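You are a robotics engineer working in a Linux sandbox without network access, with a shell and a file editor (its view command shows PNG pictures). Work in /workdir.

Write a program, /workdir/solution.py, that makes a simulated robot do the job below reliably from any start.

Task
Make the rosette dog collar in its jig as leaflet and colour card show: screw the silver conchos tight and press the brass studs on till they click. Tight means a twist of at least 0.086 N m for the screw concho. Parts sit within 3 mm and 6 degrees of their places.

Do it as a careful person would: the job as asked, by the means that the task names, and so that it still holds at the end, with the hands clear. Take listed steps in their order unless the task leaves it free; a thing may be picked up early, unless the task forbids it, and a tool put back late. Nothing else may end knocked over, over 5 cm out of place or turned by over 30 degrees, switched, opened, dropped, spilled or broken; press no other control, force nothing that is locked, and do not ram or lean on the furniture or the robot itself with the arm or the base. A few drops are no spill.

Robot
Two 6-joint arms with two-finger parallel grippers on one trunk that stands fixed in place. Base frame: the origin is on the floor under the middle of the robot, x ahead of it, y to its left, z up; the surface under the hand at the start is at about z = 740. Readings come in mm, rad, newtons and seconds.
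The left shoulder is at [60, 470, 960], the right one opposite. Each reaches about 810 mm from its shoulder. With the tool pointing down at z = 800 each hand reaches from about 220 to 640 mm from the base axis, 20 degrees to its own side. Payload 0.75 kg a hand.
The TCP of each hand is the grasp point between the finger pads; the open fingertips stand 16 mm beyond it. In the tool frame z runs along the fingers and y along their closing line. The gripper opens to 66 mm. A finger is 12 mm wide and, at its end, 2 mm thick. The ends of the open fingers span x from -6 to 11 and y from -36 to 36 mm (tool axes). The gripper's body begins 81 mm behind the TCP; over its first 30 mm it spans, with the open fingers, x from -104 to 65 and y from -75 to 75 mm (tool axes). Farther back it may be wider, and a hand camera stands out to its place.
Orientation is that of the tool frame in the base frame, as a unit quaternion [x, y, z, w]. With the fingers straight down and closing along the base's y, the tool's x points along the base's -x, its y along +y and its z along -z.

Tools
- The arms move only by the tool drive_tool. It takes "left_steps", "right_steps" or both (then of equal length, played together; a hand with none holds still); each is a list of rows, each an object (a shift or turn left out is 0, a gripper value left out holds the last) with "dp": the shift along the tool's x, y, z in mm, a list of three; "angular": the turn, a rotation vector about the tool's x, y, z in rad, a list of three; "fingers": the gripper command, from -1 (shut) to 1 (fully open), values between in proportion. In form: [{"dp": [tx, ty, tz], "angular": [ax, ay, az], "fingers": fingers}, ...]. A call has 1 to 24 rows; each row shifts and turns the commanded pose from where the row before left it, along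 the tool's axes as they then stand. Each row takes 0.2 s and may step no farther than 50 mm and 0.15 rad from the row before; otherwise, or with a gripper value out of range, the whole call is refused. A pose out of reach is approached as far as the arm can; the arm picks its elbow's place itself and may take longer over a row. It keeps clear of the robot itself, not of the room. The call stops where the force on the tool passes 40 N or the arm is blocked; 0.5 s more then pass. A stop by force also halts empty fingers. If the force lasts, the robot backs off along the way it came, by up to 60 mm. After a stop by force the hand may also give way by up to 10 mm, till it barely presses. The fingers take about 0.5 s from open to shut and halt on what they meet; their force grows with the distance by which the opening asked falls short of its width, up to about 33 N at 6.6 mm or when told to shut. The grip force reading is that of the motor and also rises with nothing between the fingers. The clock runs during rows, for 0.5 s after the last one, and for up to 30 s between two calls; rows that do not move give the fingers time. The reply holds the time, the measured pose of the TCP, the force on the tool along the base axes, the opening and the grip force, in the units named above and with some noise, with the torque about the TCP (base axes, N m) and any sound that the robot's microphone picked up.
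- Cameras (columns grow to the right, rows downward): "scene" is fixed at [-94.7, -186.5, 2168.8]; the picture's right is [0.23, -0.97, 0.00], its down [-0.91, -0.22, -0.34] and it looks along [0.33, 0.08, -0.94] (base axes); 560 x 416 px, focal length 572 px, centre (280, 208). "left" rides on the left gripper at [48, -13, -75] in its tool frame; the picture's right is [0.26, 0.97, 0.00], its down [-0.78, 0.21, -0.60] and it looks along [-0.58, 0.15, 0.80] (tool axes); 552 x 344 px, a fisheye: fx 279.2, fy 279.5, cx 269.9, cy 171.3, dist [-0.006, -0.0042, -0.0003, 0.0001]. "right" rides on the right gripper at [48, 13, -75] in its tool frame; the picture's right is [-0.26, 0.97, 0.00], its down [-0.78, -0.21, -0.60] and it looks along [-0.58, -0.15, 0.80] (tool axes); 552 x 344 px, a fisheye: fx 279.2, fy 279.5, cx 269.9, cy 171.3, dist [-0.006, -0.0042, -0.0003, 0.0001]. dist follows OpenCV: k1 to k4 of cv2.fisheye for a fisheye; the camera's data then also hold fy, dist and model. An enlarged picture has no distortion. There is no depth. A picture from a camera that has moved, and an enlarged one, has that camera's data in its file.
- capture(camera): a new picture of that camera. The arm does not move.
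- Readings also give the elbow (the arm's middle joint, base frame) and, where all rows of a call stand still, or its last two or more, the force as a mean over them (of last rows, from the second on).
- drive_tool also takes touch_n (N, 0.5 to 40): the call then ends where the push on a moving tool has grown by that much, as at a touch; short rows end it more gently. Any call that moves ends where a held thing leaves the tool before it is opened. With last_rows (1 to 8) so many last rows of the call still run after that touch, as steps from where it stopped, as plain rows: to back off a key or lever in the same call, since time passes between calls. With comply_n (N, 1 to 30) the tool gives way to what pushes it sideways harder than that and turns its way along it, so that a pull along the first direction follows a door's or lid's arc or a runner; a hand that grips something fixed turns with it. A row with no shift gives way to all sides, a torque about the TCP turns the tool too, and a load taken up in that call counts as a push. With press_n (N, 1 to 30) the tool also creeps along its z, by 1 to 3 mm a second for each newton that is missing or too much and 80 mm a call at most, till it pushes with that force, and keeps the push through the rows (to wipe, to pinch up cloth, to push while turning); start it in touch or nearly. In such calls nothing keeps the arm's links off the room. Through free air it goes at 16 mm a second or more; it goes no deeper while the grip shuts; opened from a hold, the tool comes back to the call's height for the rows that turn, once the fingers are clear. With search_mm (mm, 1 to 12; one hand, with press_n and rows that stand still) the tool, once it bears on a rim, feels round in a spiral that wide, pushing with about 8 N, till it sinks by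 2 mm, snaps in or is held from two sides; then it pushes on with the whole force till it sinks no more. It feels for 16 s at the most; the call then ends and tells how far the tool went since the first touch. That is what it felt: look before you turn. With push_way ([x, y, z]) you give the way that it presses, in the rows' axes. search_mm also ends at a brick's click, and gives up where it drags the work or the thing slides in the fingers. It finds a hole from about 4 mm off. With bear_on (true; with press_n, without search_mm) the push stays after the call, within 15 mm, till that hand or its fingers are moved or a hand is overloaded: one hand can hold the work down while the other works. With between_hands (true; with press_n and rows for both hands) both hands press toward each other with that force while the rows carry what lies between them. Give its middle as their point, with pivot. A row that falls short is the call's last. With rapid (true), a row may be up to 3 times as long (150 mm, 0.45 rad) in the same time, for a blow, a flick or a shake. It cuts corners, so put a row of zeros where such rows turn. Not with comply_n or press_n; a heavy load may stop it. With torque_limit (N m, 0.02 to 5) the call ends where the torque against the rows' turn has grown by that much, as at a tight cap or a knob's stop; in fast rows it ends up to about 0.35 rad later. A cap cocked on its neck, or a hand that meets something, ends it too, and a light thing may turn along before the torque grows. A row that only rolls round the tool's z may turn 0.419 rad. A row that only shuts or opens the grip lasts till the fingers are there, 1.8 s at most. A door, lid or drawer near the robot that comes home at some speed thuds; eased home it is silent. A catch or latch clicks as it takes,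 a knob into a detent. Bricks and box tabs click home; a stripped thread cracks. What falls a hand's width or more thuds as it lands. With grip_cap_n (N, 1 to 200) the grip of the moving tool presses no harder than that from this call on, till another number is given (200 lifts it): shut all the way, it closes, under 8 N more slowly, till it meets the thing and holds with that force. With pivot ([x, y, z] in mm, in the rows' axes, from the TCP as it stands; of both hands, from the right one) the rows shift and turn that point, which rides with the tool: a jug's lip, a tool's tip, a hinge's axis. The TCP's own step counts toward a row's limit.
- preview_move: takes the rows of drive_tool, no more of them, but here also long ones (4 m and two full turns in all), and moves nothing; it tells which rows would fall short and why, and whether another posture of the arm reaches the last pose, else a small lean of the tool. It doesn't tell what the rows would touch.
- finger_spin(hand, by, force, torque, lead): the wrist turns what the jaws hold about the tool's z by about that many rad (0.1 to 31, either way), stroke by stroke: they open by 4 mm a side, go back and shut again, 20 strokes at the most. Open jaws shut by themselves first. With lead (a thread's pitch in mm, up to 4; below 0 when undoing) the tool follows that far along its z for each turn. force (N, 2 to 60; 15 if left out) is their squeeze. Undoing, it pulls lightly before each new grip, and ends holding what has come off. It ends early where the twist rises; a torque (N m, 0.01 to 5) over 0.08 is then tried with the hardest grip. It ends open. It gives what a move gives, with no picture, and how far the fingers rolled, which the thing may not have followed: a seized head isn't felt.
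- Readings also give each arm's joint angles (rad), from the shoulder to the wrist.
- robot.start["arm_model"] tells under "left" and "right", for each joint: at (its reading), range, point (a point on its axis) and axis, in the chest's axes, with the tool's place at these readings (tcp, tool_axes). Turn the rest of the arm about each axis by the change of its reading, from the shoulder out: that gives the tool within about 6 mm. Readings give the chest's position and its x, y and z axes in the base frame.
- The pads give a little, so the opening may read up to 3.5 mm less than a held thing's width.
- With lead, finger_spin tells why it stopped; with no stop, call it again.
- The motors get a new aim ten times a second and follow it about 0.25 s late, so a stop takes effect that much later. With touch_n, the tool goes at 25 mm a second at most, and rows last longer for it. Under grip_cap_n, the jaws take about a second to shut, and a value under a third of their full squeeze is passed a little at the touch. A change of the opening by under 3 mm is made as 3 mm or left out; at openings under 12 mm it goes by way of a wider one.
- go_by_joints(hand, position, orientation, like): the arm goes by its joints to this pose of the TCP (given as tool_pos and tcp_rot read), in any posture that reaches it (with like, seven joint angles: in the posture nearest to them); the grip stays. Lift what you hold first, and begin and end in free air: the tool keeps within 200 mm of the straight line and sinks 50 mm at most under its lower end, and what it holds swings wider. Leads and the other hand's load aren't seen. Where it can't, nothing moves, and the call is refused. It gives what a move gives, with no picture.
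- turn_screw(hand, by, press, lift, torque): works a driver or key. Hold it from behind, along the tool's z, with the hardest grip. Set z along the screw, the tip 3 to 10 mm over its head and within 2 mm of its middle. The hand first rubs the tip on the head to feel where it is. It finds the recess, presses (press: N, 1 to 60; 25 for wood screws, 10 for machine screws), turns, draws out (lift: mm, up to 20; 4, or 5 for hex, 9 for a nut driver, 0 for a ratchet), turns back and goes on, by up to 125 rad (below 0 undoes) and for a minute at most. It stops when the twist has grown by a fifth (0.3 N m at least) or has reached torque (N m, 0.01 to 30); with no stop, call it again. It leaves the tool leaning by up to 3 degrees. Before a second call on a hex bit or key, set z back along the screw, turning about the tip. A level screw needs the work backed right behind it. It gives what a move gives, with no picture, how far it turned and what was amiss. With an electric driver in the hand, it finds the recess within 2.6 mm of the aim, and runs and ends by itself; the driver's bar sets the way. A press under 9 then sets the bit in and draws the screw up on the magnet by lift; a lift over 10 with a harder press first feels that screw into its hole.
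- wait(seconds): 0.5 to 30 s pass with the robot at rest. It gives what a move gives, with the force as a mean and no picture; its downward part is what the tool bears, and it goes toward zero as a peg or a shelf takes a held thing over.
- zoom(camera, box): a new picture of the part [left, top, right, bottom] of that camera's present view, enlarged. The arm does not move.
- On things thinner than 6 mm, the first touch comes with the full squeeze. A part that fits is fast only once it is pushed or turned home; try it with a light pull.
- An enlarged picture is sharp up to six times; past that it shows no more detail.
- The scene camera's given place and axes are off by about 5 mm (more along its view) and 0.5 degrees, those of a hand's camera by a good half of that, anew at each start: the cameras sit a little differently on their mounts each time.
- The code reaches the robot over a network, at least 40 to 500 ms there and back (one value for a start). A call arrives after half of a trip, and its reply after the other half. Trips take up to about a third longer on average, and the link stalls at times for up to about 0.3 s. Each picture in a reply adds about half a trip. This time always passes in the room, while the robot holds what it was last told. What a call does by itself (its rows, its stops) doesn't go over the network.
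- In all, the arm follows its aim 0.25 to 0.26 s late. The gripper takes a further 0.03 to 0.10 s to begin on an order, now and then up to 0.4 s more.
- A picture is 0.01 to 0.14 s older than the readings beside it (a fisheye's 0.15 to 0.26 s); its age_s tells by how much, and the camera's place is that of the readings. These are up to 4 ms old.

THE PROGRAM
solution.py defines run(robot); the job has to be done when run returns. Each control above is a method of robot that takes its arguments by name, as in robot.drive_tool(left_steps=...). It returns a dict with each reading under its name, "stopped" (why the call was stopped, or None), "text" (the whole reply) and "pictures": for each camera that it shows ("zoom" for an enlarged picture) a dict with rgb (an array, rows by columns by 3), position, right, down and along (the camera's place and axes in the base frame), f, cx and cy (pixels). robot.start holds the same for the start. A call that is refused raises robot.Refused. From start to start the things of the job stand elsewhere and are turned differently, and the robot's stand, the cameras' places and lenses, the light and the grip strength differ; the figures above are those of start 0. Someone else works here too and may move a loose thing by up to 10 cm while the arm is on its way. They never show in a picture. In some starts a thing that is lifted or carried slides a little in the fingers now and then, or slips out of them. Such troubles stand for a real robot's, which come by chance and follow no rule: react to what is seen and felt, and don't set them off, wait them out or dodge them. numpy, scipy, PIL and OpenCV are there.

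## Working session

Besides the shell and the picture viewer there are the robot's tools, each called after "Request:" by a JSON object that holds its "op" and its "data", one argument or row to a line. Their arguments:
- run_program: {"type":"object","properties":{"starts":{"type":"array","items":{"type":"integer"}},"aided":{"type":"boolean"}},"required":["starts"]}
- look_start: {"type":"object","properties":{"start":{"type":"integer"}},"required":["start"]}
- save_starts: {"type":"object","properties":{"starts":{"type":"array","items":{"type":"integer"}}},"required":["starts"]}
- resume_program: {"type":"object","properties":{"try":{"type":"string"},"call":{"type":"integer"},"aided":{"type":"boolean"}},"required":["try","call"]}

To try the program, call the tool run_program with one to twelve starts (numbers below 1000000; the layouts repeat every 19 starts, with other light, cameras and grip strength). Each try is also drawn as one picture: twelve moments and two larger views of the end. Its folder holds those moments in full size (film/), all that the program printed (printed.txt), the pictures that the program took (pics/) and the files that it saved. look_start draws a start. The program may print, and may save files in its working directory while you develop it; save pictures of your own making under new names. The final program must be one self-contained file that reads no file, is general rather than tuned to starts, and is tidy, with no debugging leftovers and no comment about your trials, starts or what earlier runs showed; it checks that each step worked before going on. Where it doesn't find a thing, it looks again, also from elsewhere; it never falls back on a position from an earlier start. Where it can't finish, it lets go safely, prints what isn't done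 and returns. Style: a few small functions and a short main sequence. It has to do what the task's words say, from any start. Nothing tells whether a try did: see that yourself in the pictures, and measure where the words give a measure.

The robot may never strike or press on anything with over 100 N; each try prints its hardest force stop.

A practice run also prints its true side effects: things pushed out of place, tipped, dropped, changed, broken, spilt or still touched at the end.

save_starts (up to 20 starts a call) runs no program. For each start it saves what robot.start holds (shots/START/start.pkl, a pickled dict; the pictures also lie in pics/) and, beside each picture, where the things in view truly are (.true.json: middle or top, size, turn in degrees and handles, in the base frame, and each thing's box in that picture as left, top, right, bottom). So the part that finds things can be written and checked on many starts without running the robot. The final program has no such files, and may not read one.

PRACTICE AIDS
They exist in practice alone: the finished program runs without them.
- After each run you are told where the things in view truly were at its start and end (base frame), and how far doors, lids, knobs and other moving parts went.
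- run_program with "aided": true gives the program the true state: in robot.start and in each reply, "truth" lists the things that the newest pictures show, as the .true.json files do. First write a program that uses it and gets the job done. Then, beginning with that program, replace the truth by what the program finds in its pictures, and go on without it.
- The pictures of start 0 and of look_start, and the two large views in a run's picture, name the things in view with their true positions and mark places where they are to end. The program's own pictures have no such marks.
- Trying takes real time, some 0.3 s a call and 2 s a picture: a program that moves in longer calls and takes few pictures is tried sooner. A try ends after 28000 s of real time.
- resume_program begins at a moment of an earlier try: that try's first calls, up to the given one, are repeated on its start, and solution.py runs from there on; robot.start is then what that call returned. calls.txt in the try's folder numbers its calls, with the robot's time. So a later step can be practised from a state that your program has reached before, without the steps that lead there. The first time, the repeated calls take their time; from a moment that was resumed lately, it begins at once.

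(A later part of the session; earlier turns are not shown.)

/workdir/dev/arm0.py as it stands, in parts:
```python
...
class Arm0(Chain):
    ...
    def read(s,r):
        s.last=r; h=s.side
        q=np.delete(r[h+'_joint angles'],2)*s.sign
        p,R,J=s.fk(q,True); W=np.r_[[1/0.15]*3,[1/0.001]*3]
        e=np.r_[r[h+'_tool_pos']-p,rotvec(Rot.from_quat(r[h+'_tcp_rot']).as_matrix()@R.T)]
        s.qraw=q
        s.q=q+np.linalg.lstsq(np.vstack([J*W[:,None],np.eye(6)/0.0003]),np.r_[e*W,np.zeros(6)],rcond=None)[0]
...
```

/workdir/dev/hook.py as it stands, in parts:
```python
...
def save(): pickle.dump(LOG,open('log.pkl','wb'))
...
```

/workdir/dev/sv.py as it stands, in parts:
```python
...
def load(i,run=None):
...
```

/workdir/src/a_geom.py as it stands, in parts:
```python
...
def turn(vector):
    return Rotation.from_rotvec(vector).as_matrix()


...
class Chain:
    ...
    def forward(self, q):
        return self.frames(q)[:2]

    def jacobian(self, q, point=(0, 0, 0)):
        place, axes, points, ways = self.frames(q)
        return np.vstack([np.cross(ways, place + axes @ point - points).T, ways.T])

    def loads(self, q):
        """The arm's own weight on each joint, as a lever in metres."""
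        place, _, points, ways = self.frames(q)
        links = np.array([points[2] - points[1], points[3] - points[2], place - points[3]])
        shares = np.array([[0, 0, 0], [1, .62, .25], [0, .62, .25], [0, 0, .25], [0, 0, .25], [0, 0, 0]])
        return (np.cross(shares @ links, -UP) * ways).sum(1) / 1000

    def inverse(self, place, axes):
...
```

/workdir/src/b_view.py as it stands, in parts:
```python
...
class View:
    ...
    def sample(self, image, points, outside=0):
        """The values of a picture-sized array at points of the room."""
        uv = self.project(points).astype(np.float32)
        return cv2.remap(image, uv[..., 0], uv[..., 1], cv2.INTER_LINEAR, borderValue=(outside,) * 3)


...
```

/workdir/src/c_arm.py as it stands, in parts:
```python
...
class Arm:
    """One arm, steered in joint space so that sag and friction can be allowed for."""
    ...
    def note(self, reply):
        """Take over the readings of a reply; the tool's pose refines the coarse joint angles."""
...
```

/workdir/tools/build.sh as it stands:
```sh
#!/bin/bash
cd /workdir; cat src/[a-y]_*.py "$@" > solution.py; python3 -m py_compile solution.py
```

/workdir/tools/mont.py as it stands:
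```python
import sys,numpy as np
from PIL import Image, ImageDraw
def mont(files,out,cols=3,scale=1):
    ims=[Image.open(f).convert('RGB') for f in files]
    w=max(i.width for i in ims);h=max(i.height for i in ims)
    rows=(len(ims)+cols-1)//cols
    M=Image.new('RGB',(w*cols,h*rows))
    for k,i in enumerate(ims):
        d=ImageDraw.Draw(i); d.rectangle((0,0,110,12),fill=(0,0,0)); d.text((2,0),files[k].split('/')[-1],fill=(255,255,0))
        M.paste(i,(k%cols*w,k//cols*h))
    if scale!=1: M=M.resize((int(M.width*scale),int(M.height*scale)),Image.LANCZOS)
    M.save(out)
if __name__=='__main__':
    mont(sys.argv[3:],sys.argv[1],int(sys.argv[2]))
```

```bash
cd /workdir; cat src/f_bench.py src/g_strap.py dev/hook.py dev/e13.py
```

```text
# ---------------------------------------------------------------- the bench
class Trouble(Exception):
    """A step that did not work."""


class Bench:
    """The two arms and what is known of the things on the table."""
    DECK = (178, 836)       # front edge and top of the robot's own deck
    LOOKS = ((-100, 130, 920, -5), (-60, 130, 865, -22), (-80, 230, 865, 15), (-70, 150, 865, -58),
             (-60, 170, 815, -10), (-130, 20, 935, -25))       # from the jig: x, y, height, heading

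    def __init__(self, robot):
        self.arms = [Arm(robot, side) for side in ('left', 'right')]
        self.jig = np.array([430.0, 0])
        self.low = np.full(CELLS.shape[:2], TABLE)
        self.parts = []
        self.assume_leaflet()

    def assume_leaflet(self):
        self.tall = np.clip(TABLE + 1.7 * (CELLS[..., 0] - self.jig[0] - 30), TABLE, TABLE + 270)

    def post(self, index):
        return np.array([self.jig[0], self.jig[1] + POSTS[index], POST_TOPS[index]])

    def heights(self, without=None):
        """How high things stand, with a slope round the low ones."""
        low = self.low.copy()
        for part in self.parts:
            if part is not without:
                kind = KINDS[part.name]
                inside = norm(CELLS[..., :2] - part.place[:2]) < kind.radius + 1
                low[inside] = np.maximum(low[inside], part.place[2] + kind.height)
        for _ in range(5):
            low = np.maximum(low, cv2.dilate(low, np.ones((3, 3))) - 6)
        return np.maximum(np.where(CELLS[..., 0] < self.DECK[0], self.DECK[1], low), self.tall)

    def park(self, arm):
        out = np.sign(arm.chain.shoulder[1])
        q = np.array([0.1 * out, -0.25, 1.75, arm.q[3] / 2, 1.2, arm.q[5]])
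        if np.abs(q - arm.q)[:3].max() > 0.15:
            travel(arm, q, self.heights())

    def use(self, arm):
        """Get the other arm out of the way."""
        self.park(self.arms[arm is self.arms[0]])

    def look_from(self, arm, tip, heading):
        """A picture from above a place, as near to a heading as the arm can."""
        heights = self.heights()
        for rise in (0, 40, 80):
            ways = postures(arm, tip + rise * UP, heights + 15, 66)
            if ways:
                self.use(arm)
                way = min(ways, key=lambda way: 0.3 * way[0] + abs(np.angle(np.exp(1j * (way[1] - heading)))))
                travel(arm, way[2], heights)
                return arm.look()

    def find_jig(self):
        for place in ((390, 130, 925), (430, 60, 990), (340, 60, 940)):
            for arm, out in zip(self.arms, (1, -1)):
                view = self.look_from(arm, np.array(place) * [1, out, 1], 0)
                seen = view and spot_jig(view, (500, 0), 130)
                if seen:
                    self.jig = seen[0]
                    return self.assume_leaflet()
        raise Trouble('the jig was not found')

    def learn(self):
        """Find the jig, calibrate arms and cameras on it and chart the table."""
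        self.find_jig()
        views = []
        for arm, out in zip(self.arms, (1, -1)):
            for x, y, z, heading in self.LOOKS:
                views.append(self.look_from(arm, np.r_[self.jig + [x, out * y], z], out * np.radians(heading)))
                seen = views[-1] and len(views) < 3 and spot_jig(views[-1], self.jig, 90)
                self.jig = seen[0] if seen else self.jig
            views += self.look_round(arm)
        views = list(filter(None, views))
        self.jig = calibrate(self.arms, views, self.jig)
        self.chart(views)
        self.tall = card_heights(self.bare, CELLS, self.jig)
        return views

    def look_round(self, arm):
        out = np.sign(arm.chain.shoulder[1])
        return [self.look_from(arm, np.array([self.jig[0] + x, out * y, 935]), out * heading)
                for x, y, heading in ((-170, 260, 0), (-170, 440, 0.3), (-40, 400, 0.3))]

    def chart(self, views):
        """Note where the table is bare, and how high the jig, the board and the rest stand."""
        self.bare = bare_table(views, CELLS)
        x, y = np.moveaxis(CELLS[..., :2] - self.jig, -1, 0)
        on_jig = (abs(x) < JIG_HALF + 4) & (y > JIG_ENDS[0] - 4) & (y < JIG_ENDS[1] + 4)
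        labels, _ = ndimage.label(~self.bare & ~on_jig)
        large = (np.bincount(labels.ravel()) > 110)[labels] & (labels > 0)
        self.low = np.where(large, TABLE + 18, TABLE)
        self.low[(abs(x) < JIG_HALF) & on_jig] = COLLAR

# ---------------------------------------------------------------- the strap
def circle(radius, count):
    """Points of a level circle about the origin, and its direction at them."""
    angles = np.linspace(0, 2 * np.pi, count, endpoint=False)
    spokes = np.c_[np.cos(angles), np.sin(angles), 0 * angles]
    return radius * spokes, np.cross(UP, spokes)


def long_outline(edges, ends, rings):
    """Straight edges along y, each (x, z), and rings on the middle line, each (y, z, radius)."""
    ys = np.arange(*ends, 2.5)
    parts = [(np.c_[0 * ys + x, ys, 0 * ys + z], np.outer(ys * 0 + 1, [0, 1, 0])) for x, z in edges]
    parts += [(circle(r, 20)[0] + [0, y, z], circle(r, 20)[1]) for y, z, r in rings]
    return tuple(map(np.vstack, zip(*parts)))


STRAP = long_outline([(-12, 0), (12, 0)], (-166, 167), [(y, 0, 3.1) for y in POSTS])


def find_long(view, outline, middle, axes, reach, seen=None):
    """Middle and axes of the strap or the jig, starting from a guess, and how clearly it shows."""
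    points, along = middle + outline[0] @ axes.T, outline[1] @ axes.T
    shown = view.sees(points, 1.0) if seen is None else view.sees(points, 1.0) & seen(points)
    if shown.sum() < 30:
        return middle, axes, 0
    points, along = points[shown], along[shown]
    pivot = middle + axes[:, 1] * ((points.mean(0) - middle) @ axes[:, 1])
    ways = np.array([axes[:, 0], axes[:, 1], unit(view.eye - pivot)])
    swing = 1 / (1.5 * norm(points.std(0)))

    def moved(x, points=points):
        x = np.pad(x, (0, 5 - len(x)))
        twist = turn(swing * (x[2] * UP + x[4] * axes[:, 0]))
        return pivot + x[[0, 1, 3]] @ ways + (points - pivot) @ twist.T

    x, _ = match(view, moved, along, (0, 0, 0), (reach, reach, min(reach, 3)), nodes=13)
    x, clarity = match(view, moved, along, np.r_[x, 0, 0], (0.5, 0.5, 0.5, 3, 3), nodes=7)
    return moved(x, middle), (moved(x, middle + axes.T) - moved(x, middle)).T, clarity


def sight_collar(bench, view, seen):
    """Middle and axes of the collar's top as this view has them."""
    edges = [(s * JIG_HALF, TABLE if s * (view.eye[0] - bench.jig[0]) > JIG_HALF else RAIL) for s in (-1, 1)]
    edges = np.array(edges + [(-16.5, RAIL), (16.5, RAIL)]) - [0, COLLAR]
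    outline = long_outline(edges, (-220, 180), [(y, z - COLLAR - 1.5, 2.1) for y, z in zip(POSTS, POST_TOPS)] * 2)
    return find_long(view, outline, np.r_[bench.jig, COLLAR], np.eye(3), 5, seen)


def strap_grips(bench, middle, axes):
    """Ways to take the strap that also serve over the jig, as (cost, arm, place along it, lean), best first."""
    heights, grips = bench.heights(), []
    for arm, out in zip(bench.arms, (1, -1)):
        heading = np.arctan2(*(-out * axes[1::-1, 1]))
        for along, lean in itertools.product(out * np.array([0, 21, 42.5, 64, 85]), np.radians([35, 40])):
            there = postures(arm, middle + along * axes[:, 1] - 6 * UP, heights, 38, lean, [heading])
            here = postures(arm, np.r_[bench.jig + [0, along], COLLAR + 1], heights, 32, lean, [-out * np.pi / 2])
            if there and here:
                grips.append((there[0][0] + here[0][0] + abs(along) / 80 + lean, arm, along, leaning(heading, lean)))
    return sorted(grips, key=lambda grip: grip[0])

import pickle, time
np.set_printoptions(linewidth=200,suppress=True,precision=2)
LOG=[]
_View=View.__init__
def _init(s,picture,arm):
    _View(s,picture,arm); LOG.append(('pic',arm.side,dict(picture=picture,q=s.q,width=s.width,errors=arm.errors.copy(),shift=arm.camera_shift.copy(),tag=TAG[0],truth=TRUTH[0],call=CALLS[0])))
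View.__init__=_init
TAG=['']; TRUTH=[None]; CALLS=[0]
class Spy:
    def __init__(s,r): s.r=r; s.start=r.start; s.Refused=r.Refused; TRUTH[0]=r.start.get('truth')
    def __getattr__(s,n):
        def f(**k):
            r=getattr(s.r,n)(**k); CALLS[0]+=1
            if r.get('truth'): TRUTH[0]=r['truth']
            if n not in('capture','zoom'):
                LOG.append(('call',n,k,{a:b for a,b in r.items() if a not in('truth','pictures')},CALLS[0]))
                ex=[l for l in r['text'].split('\n') if not l.startswith(('t:','left','right','chest'))or 'reach' in l or 'short' in l]
                if r['stopped'] or ex: print('  #',CALLS[0],r['stopped'],ex)
            return r
        return f
def save(): pickle.dump(LOG,open('log.pkl','wb'))
def truth(name,near=None):
    T=[np.array(t['centre']) for t in TRUTH[0] if name in t['name']]
    return T if near is None else min(T,key=lambda c:norm(c[:2]-near[:2]))
def run(robot):
    robot=Spy(robot)
    try: main(robot)
    finally: save()
def ang(R): return np.degrees(rotvec(R))
def main(robot):
    TAG[0]='survey'; B=Bench(robot); V=B.learn(); print('jig',B.jig,CALLS)
    n,mid,way=find_strap(V,758); ax=rz(np.arctan2(-way[0],way[1]))
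    G=strap_grips(B,mid,ax); print([(round(g[0],2),g[1].side,g[2]) for g in G])
    _,a,u,tool=G[0]; B.use(a); H=B.heights()
    tip=lambda: mid+u*ax[:,1]-6.5*UP
    travel(a,a.solve(tip()+45*UP,tool),H); TAG[0]='strap high'
    m2,ax2,c=find_long(a.look(),STRAP,mid,ax,8); print('high',m2-mid,ang(ax2@ax.T),c); tool=rz(rotvec(ax2@ax.T)[2])@tool; mid,ax=m2,ax2
    a.glide(tip()+14*UP,tool,opening=38); a.settle(tip()+14*UP,tool,1); TAG[0]='strap low'
    m2,ax2,c=find_long(a.look(),STRAP,mid,ax,3); print('low',m2-mid,ang(ax2@ax.T),c); tool=rz(rotvec(ax2@ax.T)[2])@tool; mid,ax=m2,ax2
    a.glide(tip(),tool); print(a.settle(tip(),tool,0.7,0.7))
    m2,ax2,c=find_long(a.look(),STRAP,mid,ax,3); print('down',m2-mid,ang(ax2@ax.T),c)
    print('w',a.grip(0),a.reply[a.side+'_gripper_force']); TAG[0]='strap held'
    m2,ax2,c=find_long(a.look(),STRAP,mid,ax,3); print('shut',m2-mid,ang(ax2@ax.T),c)
    p,R=a.true_pose(); hm,ha=R.T@(m2-p),R.T@ax2
    def held():
        nonlocal hm,ha
        v=a.look(); m,x,c=find_long(v,STRAP,v.tip+v.tool@hm,v.tool@ha,3); h2,a2=v.tool.T@(m-v.tip),v.tool.T@x
        print(' held',v.tool@(h2-hm),ang(v.tool@a2@ha.T@v.tool.T),round(c,2),'abs',ang(x),'w',a.width); hm,ha=h2,a2; return v
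    a.glide(p+32*UP); held()
    cm,ca=np.r_[B.jig,COLLAR],np.eye(3)
    def goal(dx,h):
        R=ca@ha.T; R=turn(ca[:,1]*-((R[:,1])@ca[:,2])*np.sign(R[:,1]@ca[:,0])*-1*0)@R
        return cm+ca@[dx,0,4+h]-R@hm,R
    def collar(v):
        nonlocal cm,ca
        sm,sa=v.tip+v.tool@hm,v.tool@ha
        def seen(P):
            r=P-v.eye; t=((sm-v.eye)@sa[:,2])/(r@sa[:,2]); return abs((v.eye+r*t[:,None]-sm)@sa[:,0])>13.5
        m,x,c=sight_collar(B,v,seen); print(' collar',m-[*B.jig,COLLAR],ang(x),round(c,2)); return m,x
    a.glide(*goal(-30,28)); a.settle(*goal(-30,26),1); TAG[0]='strap aside'; cm,ca=collar(held())
    a.glide(*goal(0,22)); a.settle(*goal(0,21),0.4); TAG[0]='strap over'; m,x=collar(held()); cm[0]=m[0]; ca=x
    print(a.settle(*goal(0,20),0.3)); collar(held())
    for h in(15,10,6,3):
        a.glide(*goal(0,h),speed=3); p,R=a.true_pose(); print(h,p-goal(0,h)[0],ang(R@goal(0,h)[1].T),a.reply[a.side+'_force']); TAG[0]='strap down'; collar(held())
    a.grip(33); a.look(); a.glide(a.true_pose()[0]+45*UP); a.grip(66); a.look()
    a.glide(a.true_pose()[0]+80*UP); a.look()
```

```bash
cd /workdir; python3 - <<'E'
import re
s=open('src/b_view.py').read()
s=s.replace("""        return cv2.remap(image, uv[..., 0], uv[..., 1], cv2.INTER_LINEAR, borderValue=(outside,) * 3)
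""","""        values = cv2.remap(image, uv[..., 0], uv[..., 1], cv2.INTER_LINEAR, borderValue=(outside,) * 3)
        return values.reshape(points.shape[:-1] + image.shape[2:])
""")
open('src/b_view.py','w').write(s)
E
tools/build.sh dev/hook.py dev/e13.py; cat dev/v1.py dev/load.py dev/sv.py
```

```text
exec(open('/workdir/dev/load.py').read())
tiles=[]
for r in sys.argv[2:]:
    L=pickle.load(open(f'/workdir/runs/{r}/log.pkl','rb'))
    for l in L:
        if l[0]=='pic' and l[2]['tag'] in sys.argv[1].split(','):
            im=l[2]['picture']['rgb']
            if im.shape[0]==552: tiles.append(cv2.resize(im,(400,400),interpolation=cv2.INTER_AREA))
print(len(tiles)); show(tiles[:16],4)
import sys,pickle,glob,numpy as np
np.set_printoptions(linewidth=200,suppress=True,precision=2)
for f in sorted(glob.glob('/workdir/src/[a-y]_*.py')): exec(compile(open(f).read(),f,'exec'))
from PIL import Image
def show(tiles,cols,name='/tmp/m.png',scale=1):
    h=max(t.shape[0] for t in tiles); w=max(t.shape[1] for t in tiles); rows=-(-len(tiles)//cols)
    M=np.zeros((h*rows,w*cols,3),np.uint8)
    for i,t in enumerate(tiles):
        if t.ndim==2: t=np.dstack([t]*3)
        M[i//cols*h:i//cols*h+t.shape[0],i%cols*w:i%cols*w+t.shape[1]]=np.clip(t,0,255)
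    if scale!=1: M=cv2.resize(M,None,fx=scale,fy=scale,interpolation=cv2.INTER_AREA)
    Image.fromarray(M).save(name)
exec(open('/workdir/dev/load.py').read())
class Fake:
    def __init__(s,start): s.start=start
def load(i,run=None):
    run=run or glob.glob(f'/workdir/runs/0[12][90]_start{i}')[-1] if run is None and 0 else (run or f'/workdir/runs/{"019" if i<10 else "020"}_start{i}')
    L=pickle.load(open(run+'/log.pkl','rb')); st=pickle.load(open(f'/workdir/shots/{i%19}/start.pkl','rb'))
    arms=[Arm(Fake(st),h) for h in('left','right')]; V=[]; T={}
    for l in L:
        if l[0]=='pic' and l[2]['tag']:
            a=arms[l[1]=='right']; d=l[2]; a.q=d['q']; a.width=d['width']; a.errors=d['errors'].copy() if len(d['errors'])==13 else np.zeros(13); a.camera_shift=d.get('shift',np.zeros(3)); v=View(d['picture'],a); v.tag=d['tag']; v.call=d['call']; v.err=d['errors']; V.append(v)
            for t in d['truth'] or []: T[(t['name'],tuple(t['centre']))]=t
    return arms,V,list(T.values())
def loadc(i):
    arms,V,T=load(i); jig,E,Sh=pickle.load(open(f'/tmp/cal{i}.pkl','rb'))
    for a,e,s in zip(arms,E,Sh): a.errors=e; a.camera_shift=s
    for v in V: v.locate()
    return arms,V,T,jig
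```

Request:
{"op": "run_program", "data": {
  "starts": [11],
  "aided": true
}}

```text
start 11: the program ran to its end; ended at 285 s after 125 calls; force stops 0; side effects: none; picture: runs/022_start11/film.png
truly, at the start (base frame, mm): face strap middle [407.0, 3.0, 756.0], turned -95.0 degrees; large leather rosette middle [379.0, 335.0, 760.0], turned -96.0 degrees; large leather rosette middle [373.0, 277.0, 760.0], turned -96.0 degrees; large leather rosette middle [385.0, 392.0, 760.0], turned -96.0 degrees; small leather rosette middle [314.0, 283.0, 760.0], turned -96.0 degrees; small leather rosette middle [325.0, 398.0, 760.0], turned -96.0 degrees; small leather rosette middle [319.0, 340.0, 760.0], turned -96.0 degrees; screw concho middle [423.0, -400.0, 745.0], turned -110.0 degrees; screw concho middle [343.0, -340.0, 745.0], turned 154.0 degrees; screw concho middle [341.0, -84.0, 745.0], turned -14.0 degrees; brass stud middle [384.0, 222.0, 746.0], turned -2.0 degrees; brass stud middle [440.0, -278.0, 746.0], turned 100.0 degrees; brass stud middle [330.0, 113.0, 746.0], turned -107.0 degrees; brass stud middle [303.0, -2.0, 746.0], turned 62.0 degrees; brass stud middle [415.0, -238.0, 746.0], turned -72.0 degrees; brass stud middle [291.0, 172.0, 746.0], turned 61.0 degrees
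truly, at the end (base frame, mm): face strap middle [488.0, 21.0, 758.0], turned -90.0 degrees; large leather rosette middle [379.0, 335.0, 760.0], turned -96.0 degrees; large leather rosette middle [373.0, 277.0, 760.0], turned -96.0 degrees; large leather rosette middle [385.0, 392.0, 760.0], turned -96.0 degrees; small leather rosette middle [314.0, 283.0, 760.0], turned -96.0 degrees; small leather rosette middle [325.0, 398.0, 760.0], turned -96.0 degrees; small leather rosette middle [319.0, 340.0, 760.0], turned -96.0 degrees; screw concho middle [423.0, -400.0, 745.0], turned -110.0 degrees; screw concho middle [343.0, -340.0, 745.0], turned 154.0 degrees; screw concho middle [341.0, -84.0, 745.0], turned -14.0 degrees; brass stud middle [384.0, 222.0, 746.0], turned -2.0 degrees; brass stud middle [440.0, -278.0, 746.0], turned 100.0 degrees; brass stud middle [330.0, 113.0, 746.0], turned -107.0 degrees; brass stud middle [303.0, -2.0, 746.0], turned 62.0 degrees; brass stud middle [415.0, -238.0, 746.0], turned -72.0 degrees; brass stud middle [291.0, 172.0, 746.0], turned 61.0 degrees
jig [489.73  20.72] [53]
[(np.float64(0.92), 'left', np.float64(0.0)), (np.float64(1.0), 'right', np.float64(-0.0)), (np.float64(1.14), 'left', np.float64(0.0)), (np.float64(1.16), 'left', np.float64(21.0)), (np.float64(1.22), 'right', np.float64(-0.0)), (np.float64(1.24), 'right', np.float64(-21.0)), (np.float64(1.31), 'left', np.float64(21.0)), (np.float64(1.42), 'right', np.float64(-21.0)), (np.float64(1.42), 'left', np.float64(42.5)), (np.float64(1.5), 'right', np.float64(-42.5)), (np.float64(1.57), 'left', np.float64(42.5)), (np.float64(1.66), 'right', np.float64(-42.5)), (np.float64(1.7), 'left', np.float64(64.0)), (np.float64(1.78), 'right', np.float64(-64.0)), (np.float64(1.85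), 'left', np.float64(64.0)), (np.float64(1.92), 'right', np.float64(-64.0)), (np.float64(1.97), 'left', np.float64(85.0)), (np.float64(2.04), 'right', np.float64(-85.0)), (np.float64(2.13), 'left', np.float64(85.0)), (np.float64(2.18), 'right', np.float64(-85.0))]
high [ 0.22 -1.58 -1.08] [ 0.36 -0.04  0.15] 0.9205597977144505
low [-0.06  0.   -0.12] [-0.3   0.03  0.03] 0.9307647535625624
True
down [-0.05  0.21  0.63] [ 0.81 -0.08 -0.08] 0.883548767228692
w 23.4 33.0
shut [-0.24  0.35 -0.04] [-0.4   0.04 -0.01] 0.8752238074462259
 held [-0.12 -0.07  0.02] [-0.07  0.01 -0.02] 0.78 abs [-0.04  0.01 -5.54] w 23.4
 held [ 0.11 -0.03  0.09] [ 0.   -0.   -0.01] 0.83 abs [ 0.06  0.17 -0.12] w 23.4
 collar [-0.91 -0.28  4.07] [ 4.   -0.    1.44] 0.74
 held [0.1  0.07 0.08] [0.21 0.   0.07] 0.85 abs [4.64 0.81 1.19] w 23.4
 collar [ 0.42 -0.45  1.24] [-0.33 -0.    0.14] 0.9
False
 held [ 0.05 -0.13  0.41] [ 0.18 -0.   -0.03] 0.82 abs [ 0.95  0.27 -0.31] w 23.4
 collar [-0.02  0.97  0.5 ] [-1.5   0.    0.56] 0.88
15 [ 0.61 -1.79  1.11] [-0.09 -0.29  0.07] [-1.8, 0.6, 3.3]
 held [-0.01 -0.18 -0.49] [0.1  0.   0.05] 0.8 abs [-0.31 -0.29  0.25] w 23.4
 collar [0.23 0.55 1.15] [-0.35  0.    0.18] 0.87
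10 [ 0.54 -0.39  1.87] [-0.1  -0.34  0.2 ] [1.5, -1.6, 4.1]
 held [-0.21  0.47  0.95] [ 1.06  0.01 -0.02] 0.78 abs [ 0.63 -0.34  0.31] w 23.4
 collar [ 0.18 -0.05  1.24] [-0.36  0.    0.2 ] 0.87
6 [-0.62  0.45 -0.9 ] [0.   0.46 0.14] [-1.9, 0.7, 3.8]
 held [ 0.22 -0.02 -0.62] [-1.44 -0.01  0.13] 0.7 abs [-1.76  0.46  0.41] w 23.4
 collar [0.46 0.24 1.07] [ 0.    0.   -0.08] 0.91
3 [ 1.1   0.58 -1.53] [-0.03 -0.04 -0.04] [-14.8, 9.0, 3.8]
 held [-0.03 -0.34 -0.51] [ 0.29  0.   -0.09] 0.78 abs [-0.07 -0.04  0.01] w 23.4
 collar [0.43 0.42 0.54] [-0.43  0.    0.22] 0.87
```

View /workdir/runs/022_start11/film.png

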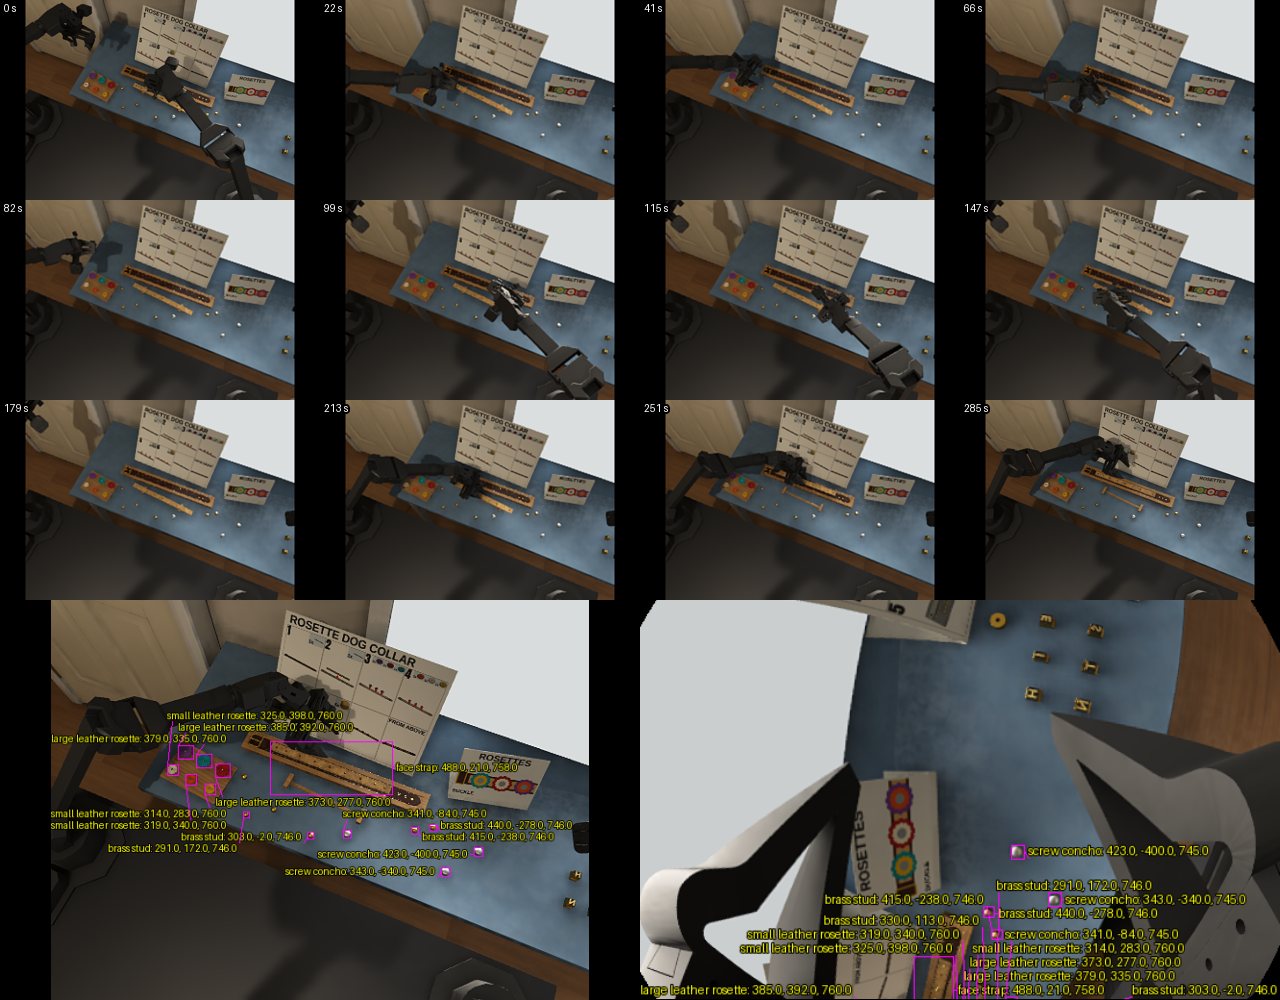

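```bash
cd /workdir; ls runs/022_start11 runs/022_start11/pics | tail -50; cat shots/11/pics/*scene*.true.json | python3 -c "
import json,sys
d=json.load(sys.stdin)
print(type(d))
for t in (d if isinstance(d,list) else d.get('things',d)):
    print(t)
" | cut -c1-260 | head -30
```

```text
039_left.json
039_left.png
047_right.json
047_right.png
050_right.json
050_right.png
052_right.json
052_right.png
058_right.json
058_right.png
063_right.json
063_right.png
066_right.json
066_right.png
070_right.json
070_right.png
072_right.json
072_right.png
075_right.json
075_right.png
081_left.json
081_left.png
088_left.json
088_left.png
095_left.json
095_left.png
097_left.json
097_left.png
100_left.json
100_left.png
105_left.json
105_left.png
123_left.json
123_left.png
139_left.json
139_left.png
141_left.json
141_left.png
144_left.json
144_left.png
146_left.json
146_left.png
148_left.json
148_left.png
150_left.json
150_left.png
154_left.json
154_left.png
156_left.json
156_left.png
<class 'dict'>
{'name': 'face strap', 'centre': [407.0, 3.0, 756.0], 'size': [336.0, 24.0, 4.0], 'yaw': -95.0, 'tilt': 0, 'foot_top_z': [754.0, 758.0], 'box': [223, 172, 334, 235]}
{'name': 'large leather rosette', 'centre': [379.0, 335.0, 760.0], 'size': [38.0, 38.0, 4.0], 'yaw': -96.0, 'tilt': 0, 'foot_top_z': [758.0, 762.0], 'box': [151, 160, 167, 174]}
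{'name': 'large leather rosette', 'centre': [373.0, 277.0, 760.0], 'size': [38.0, 38.0, 4.0], 'yaw': -96.0, 'tilt': 0, 'foot_top_z': [758.0, 762.0], 'box': [171, 170, 186, 184]}
{'name': 'large leather rosette', 'centre': [385.0, 392.0, 760.0], 'size': [38.0, 38.0, 4.0], 'yaw': -96.0, 'tilt': 0, 'foot_top_z': [758.0, 762.0], 'box': [132, 151, 148, 165]}
{'name': 'small leather rosette', 'centre': [314.0, 283.0, 760.0], 'size': [27.0, 27.0, 4.0], 'yaw': -96.0, 'tilt': 0, 'foot_top_z': [758.0, 762.0], 'box': [160, 191, 171, 202]}
{'name': 'small leather rosette', 'centre': [325.0, 398.0, 760.0], 'size': [27.0, 27.0, 4.0], 'yaw': -96.0, 'tilt': 0, 'foot_top_z': [758.0, 762.0], 'box': [121, 171, 132, 182]}
{'name': 'small leather rosette', 'centre': [319.0, 340.0, 760.0], 'size': [27.0, 27.0, 4.0], 'yaw': -96.0, 'tilt': 0, 'foot_top_z': [758.0, 762.0], 'box': [140, 181, 151, 192]}
{'name': 'screw concho', 'centre': [423.0, -400.0, 745.0], 'size': [19.0, 19.0, 11.0], 'yaw': -110.0, 'tilt': 0, 'foot_top_z': [740.0, 751.0], 'box': [440, 257, 449, 266]}
{'name': 'screw concho', 'centre': [343.0, -340.0, 745.0], 'size': [19.0, 19.0, 11.0], 'yaw': 154.0, 'tilt': 0, 'foot_top_z': [740.0, 751.0]}
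{'name': 'screw concho', 'centre': [341.0, -84.0, 745.0], 'size': [19.0, 19.0, 11.0], 'yaw': -14.0, 'tilt': 0, 'foot_top_z': [740.0, 751.0], 'box': [304, 239, 312, 247]}
{'name': 'brass stud', 'centre': [384.0, 222.0, 746.0], 'size': [14.0, 14.0, 12.0], 'yaw': -2.0, 'tilt': 0, 'foot_top_z': [740.0, 752.0]}
{'name': 'brass stud', 'centre': [440.0, -278.0, 746.0], 'size': [14.0, 14.0, 12.0], 'yaw': 100.0, 'tilt': 0, 'foot_top_z': [740.0, 752.0], 'box': [394, 233, 401, 240]}
{'name': 'brass stud', 'centre': [330.0, 113.0, 746.0], 'size': [14.0, 14.0, 12.0], 'yaw': -107.0, 'tilt': 0, 'foot_top_z': [740.0, 752.0]}
{'name': 'brass stud', 'centre': [303.0, -2.0, 746.0], 'size': [14.0, 14.0, 12.0], 'yaw': 62.0, 'tilt': 0, 'foot_top_z': [740.0, 752.0], 'box': [267, 241, 273, 248]}
{'name': 'brass stud', 'centre': [415.0, -238.0, 746.0], 'size': [14.0, 14.0, 12.0], 'yaw': -72.0, 'tilt': 0, 'foot_top_z': [740.0, 752.0]}
{'name': 'brass stud', 'centre': [291.0, 172.0, 746.0], 'size': [14.0, 14.0, 12.0], 'yaw': 61.0, 'tilt': 0, 'foot_top_z': [740.0, 752.0], 'box': [200, 220, 206, 226]}
```

```bash
cd /workdir; ls runs/022_start11/pics/*.png | tail -14 | xargs -n1 basename | tr '\n' ' '; cd runs/022_start11/pics; python3 /workdir/tools/mont.py /tmp/m.png 3 088_left.png 097_left.png 105_left.png 123_left.png 141_left.png 146_left.png 150_left.png 154_left.png 156_left.png 2>&1 | tail -1; cd ..; grep -v "^$" calls.txt | tail -5
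```

```text
088_left.png 095_left.png 097_left.png 100_left.png 105_left.png 123_left.png 139_left.png 141_left.png 144_left.png 146_left.png 148_left.png 150_left.png 154_left.png 156_left.png 121 279.2 s drive_tool
122 281.3 s drive_tool
123 281.6 s capture
124 283.9 s drive_tool
125 284.3 s capture
```

View /tmp/m.png

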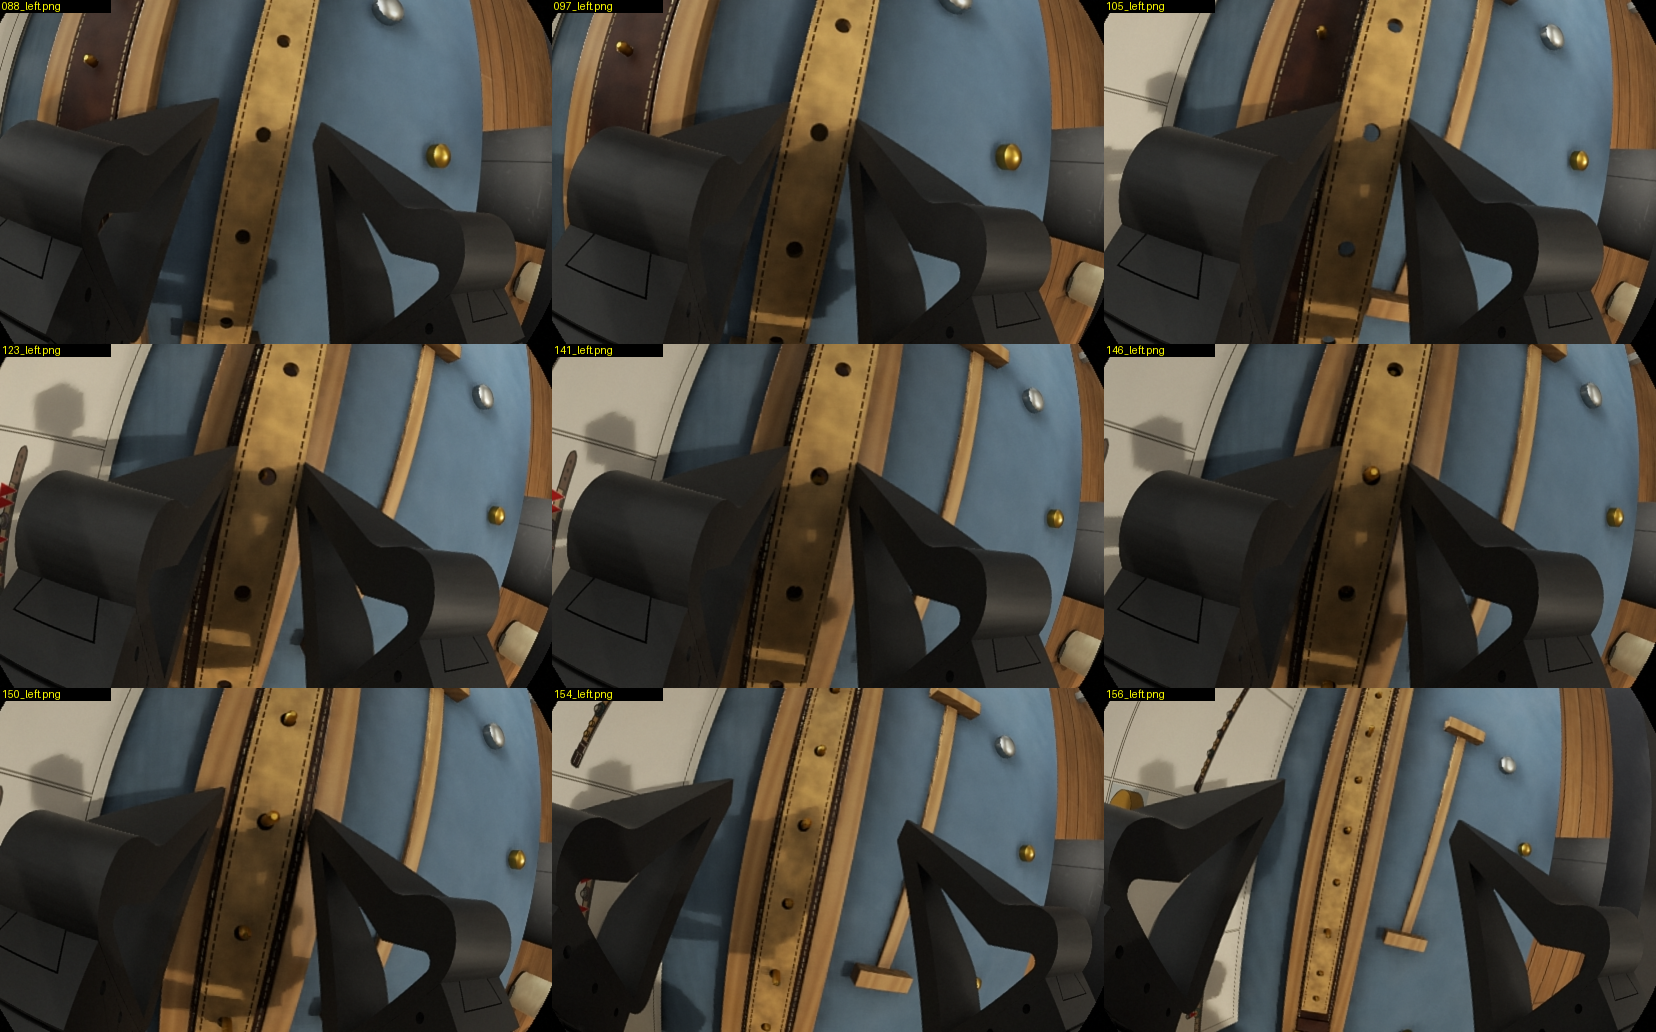

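```bash
cd /workdir
cat > dev/k1.py <<'E'
exec(open('/workdir/dev/load.py').read())
class Fake:
    def __init__(s,start): s.start=start
rows=[]
for run,i in (('022_start11',11),('018_start4',4),('018_start8',8)):
    L=pickle.load(open(f'/workdir/runs/{run}/log.pkl','rb')); st=pickle.load(open(f'/workdir/shots/{i}/start.pkl','rb'))
    arms={h:Arm(Fake(st),h) for h in('left','right')}
    cmd={h:a.chain.forward(a.q) for h,a in arms.items()}
    for l in L:
        if l[0]!='call' or l[1]!='drive_tool': continue
        for h,a in arms.items():
            if h+'_steps' in l[2]:
                p,R=cmd[h]
                for r in l[2][h+'_steps']: p=p+R@r['dp']; R=R@turn(r['angular'])
                cmd[h]=p,R; a.note(l[3]); aim=a.chain.inverse(p,R)
                J=a.chain.jacobian(a.q); J[:3]/=1000
                tau=J.T@np.r_[l[3][h+'_force'],l[3][h+'_wrist_torque']]
                d=(aim-a.q+np.pi)%(2*np.pi)-np.pi
                rows.append(np.r_[d,tau,a.chain.loads(a.q),a.q,len(l[2][h+'_steps']),i])
D=np.array(rows); print(D.shape)
for j in range(6):
    m=(D[:,24]<=3)
    A=np.c_[D[m,j],D[m,12+j],np.ones(m.sum())]; x=np.linalg.lstsq(A,D[m,6+j],rcond=None)[0]
    print(j,x,'res',np.std(A@x-D[m,6+j]),'tau sd',D[m,6+j].std(),'d sd',D[m,j].std()*1000)
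np.save('/tmp/k1.npy',D)
E
python3 dev/k1.py
```

```text
(468, 26)
0 [-63.93   0.    -0.13] res 0.8106862208137304 tau sd 0.8374588298818255 d sd 3.2857724985856183
1 [-50.6   -2.07   0.69] res 0.8419907585124031 tau sd 1.254341352209893 d sd 19.326668949848106
2 [-95.6   -2.06   1.19] res 1.9006521744950595 tau sd 1.9958267119795674 d sd 6.108310013672976
3 [-5.09  2.69  0.01] res 0.2609976596181158 tau sd 0.27111824355873915 d sd 8.266429531066771
4 [-30.92 -27.3   -0.04] res 1.449150082046654 tau sd 1.5022883537915996 d sd 5.9508102497349995
5 [0.11 0.   0.  ] res 0.04078424641764982 tau sd 0.04078976525168734 d sd 6.0369141603819045
```

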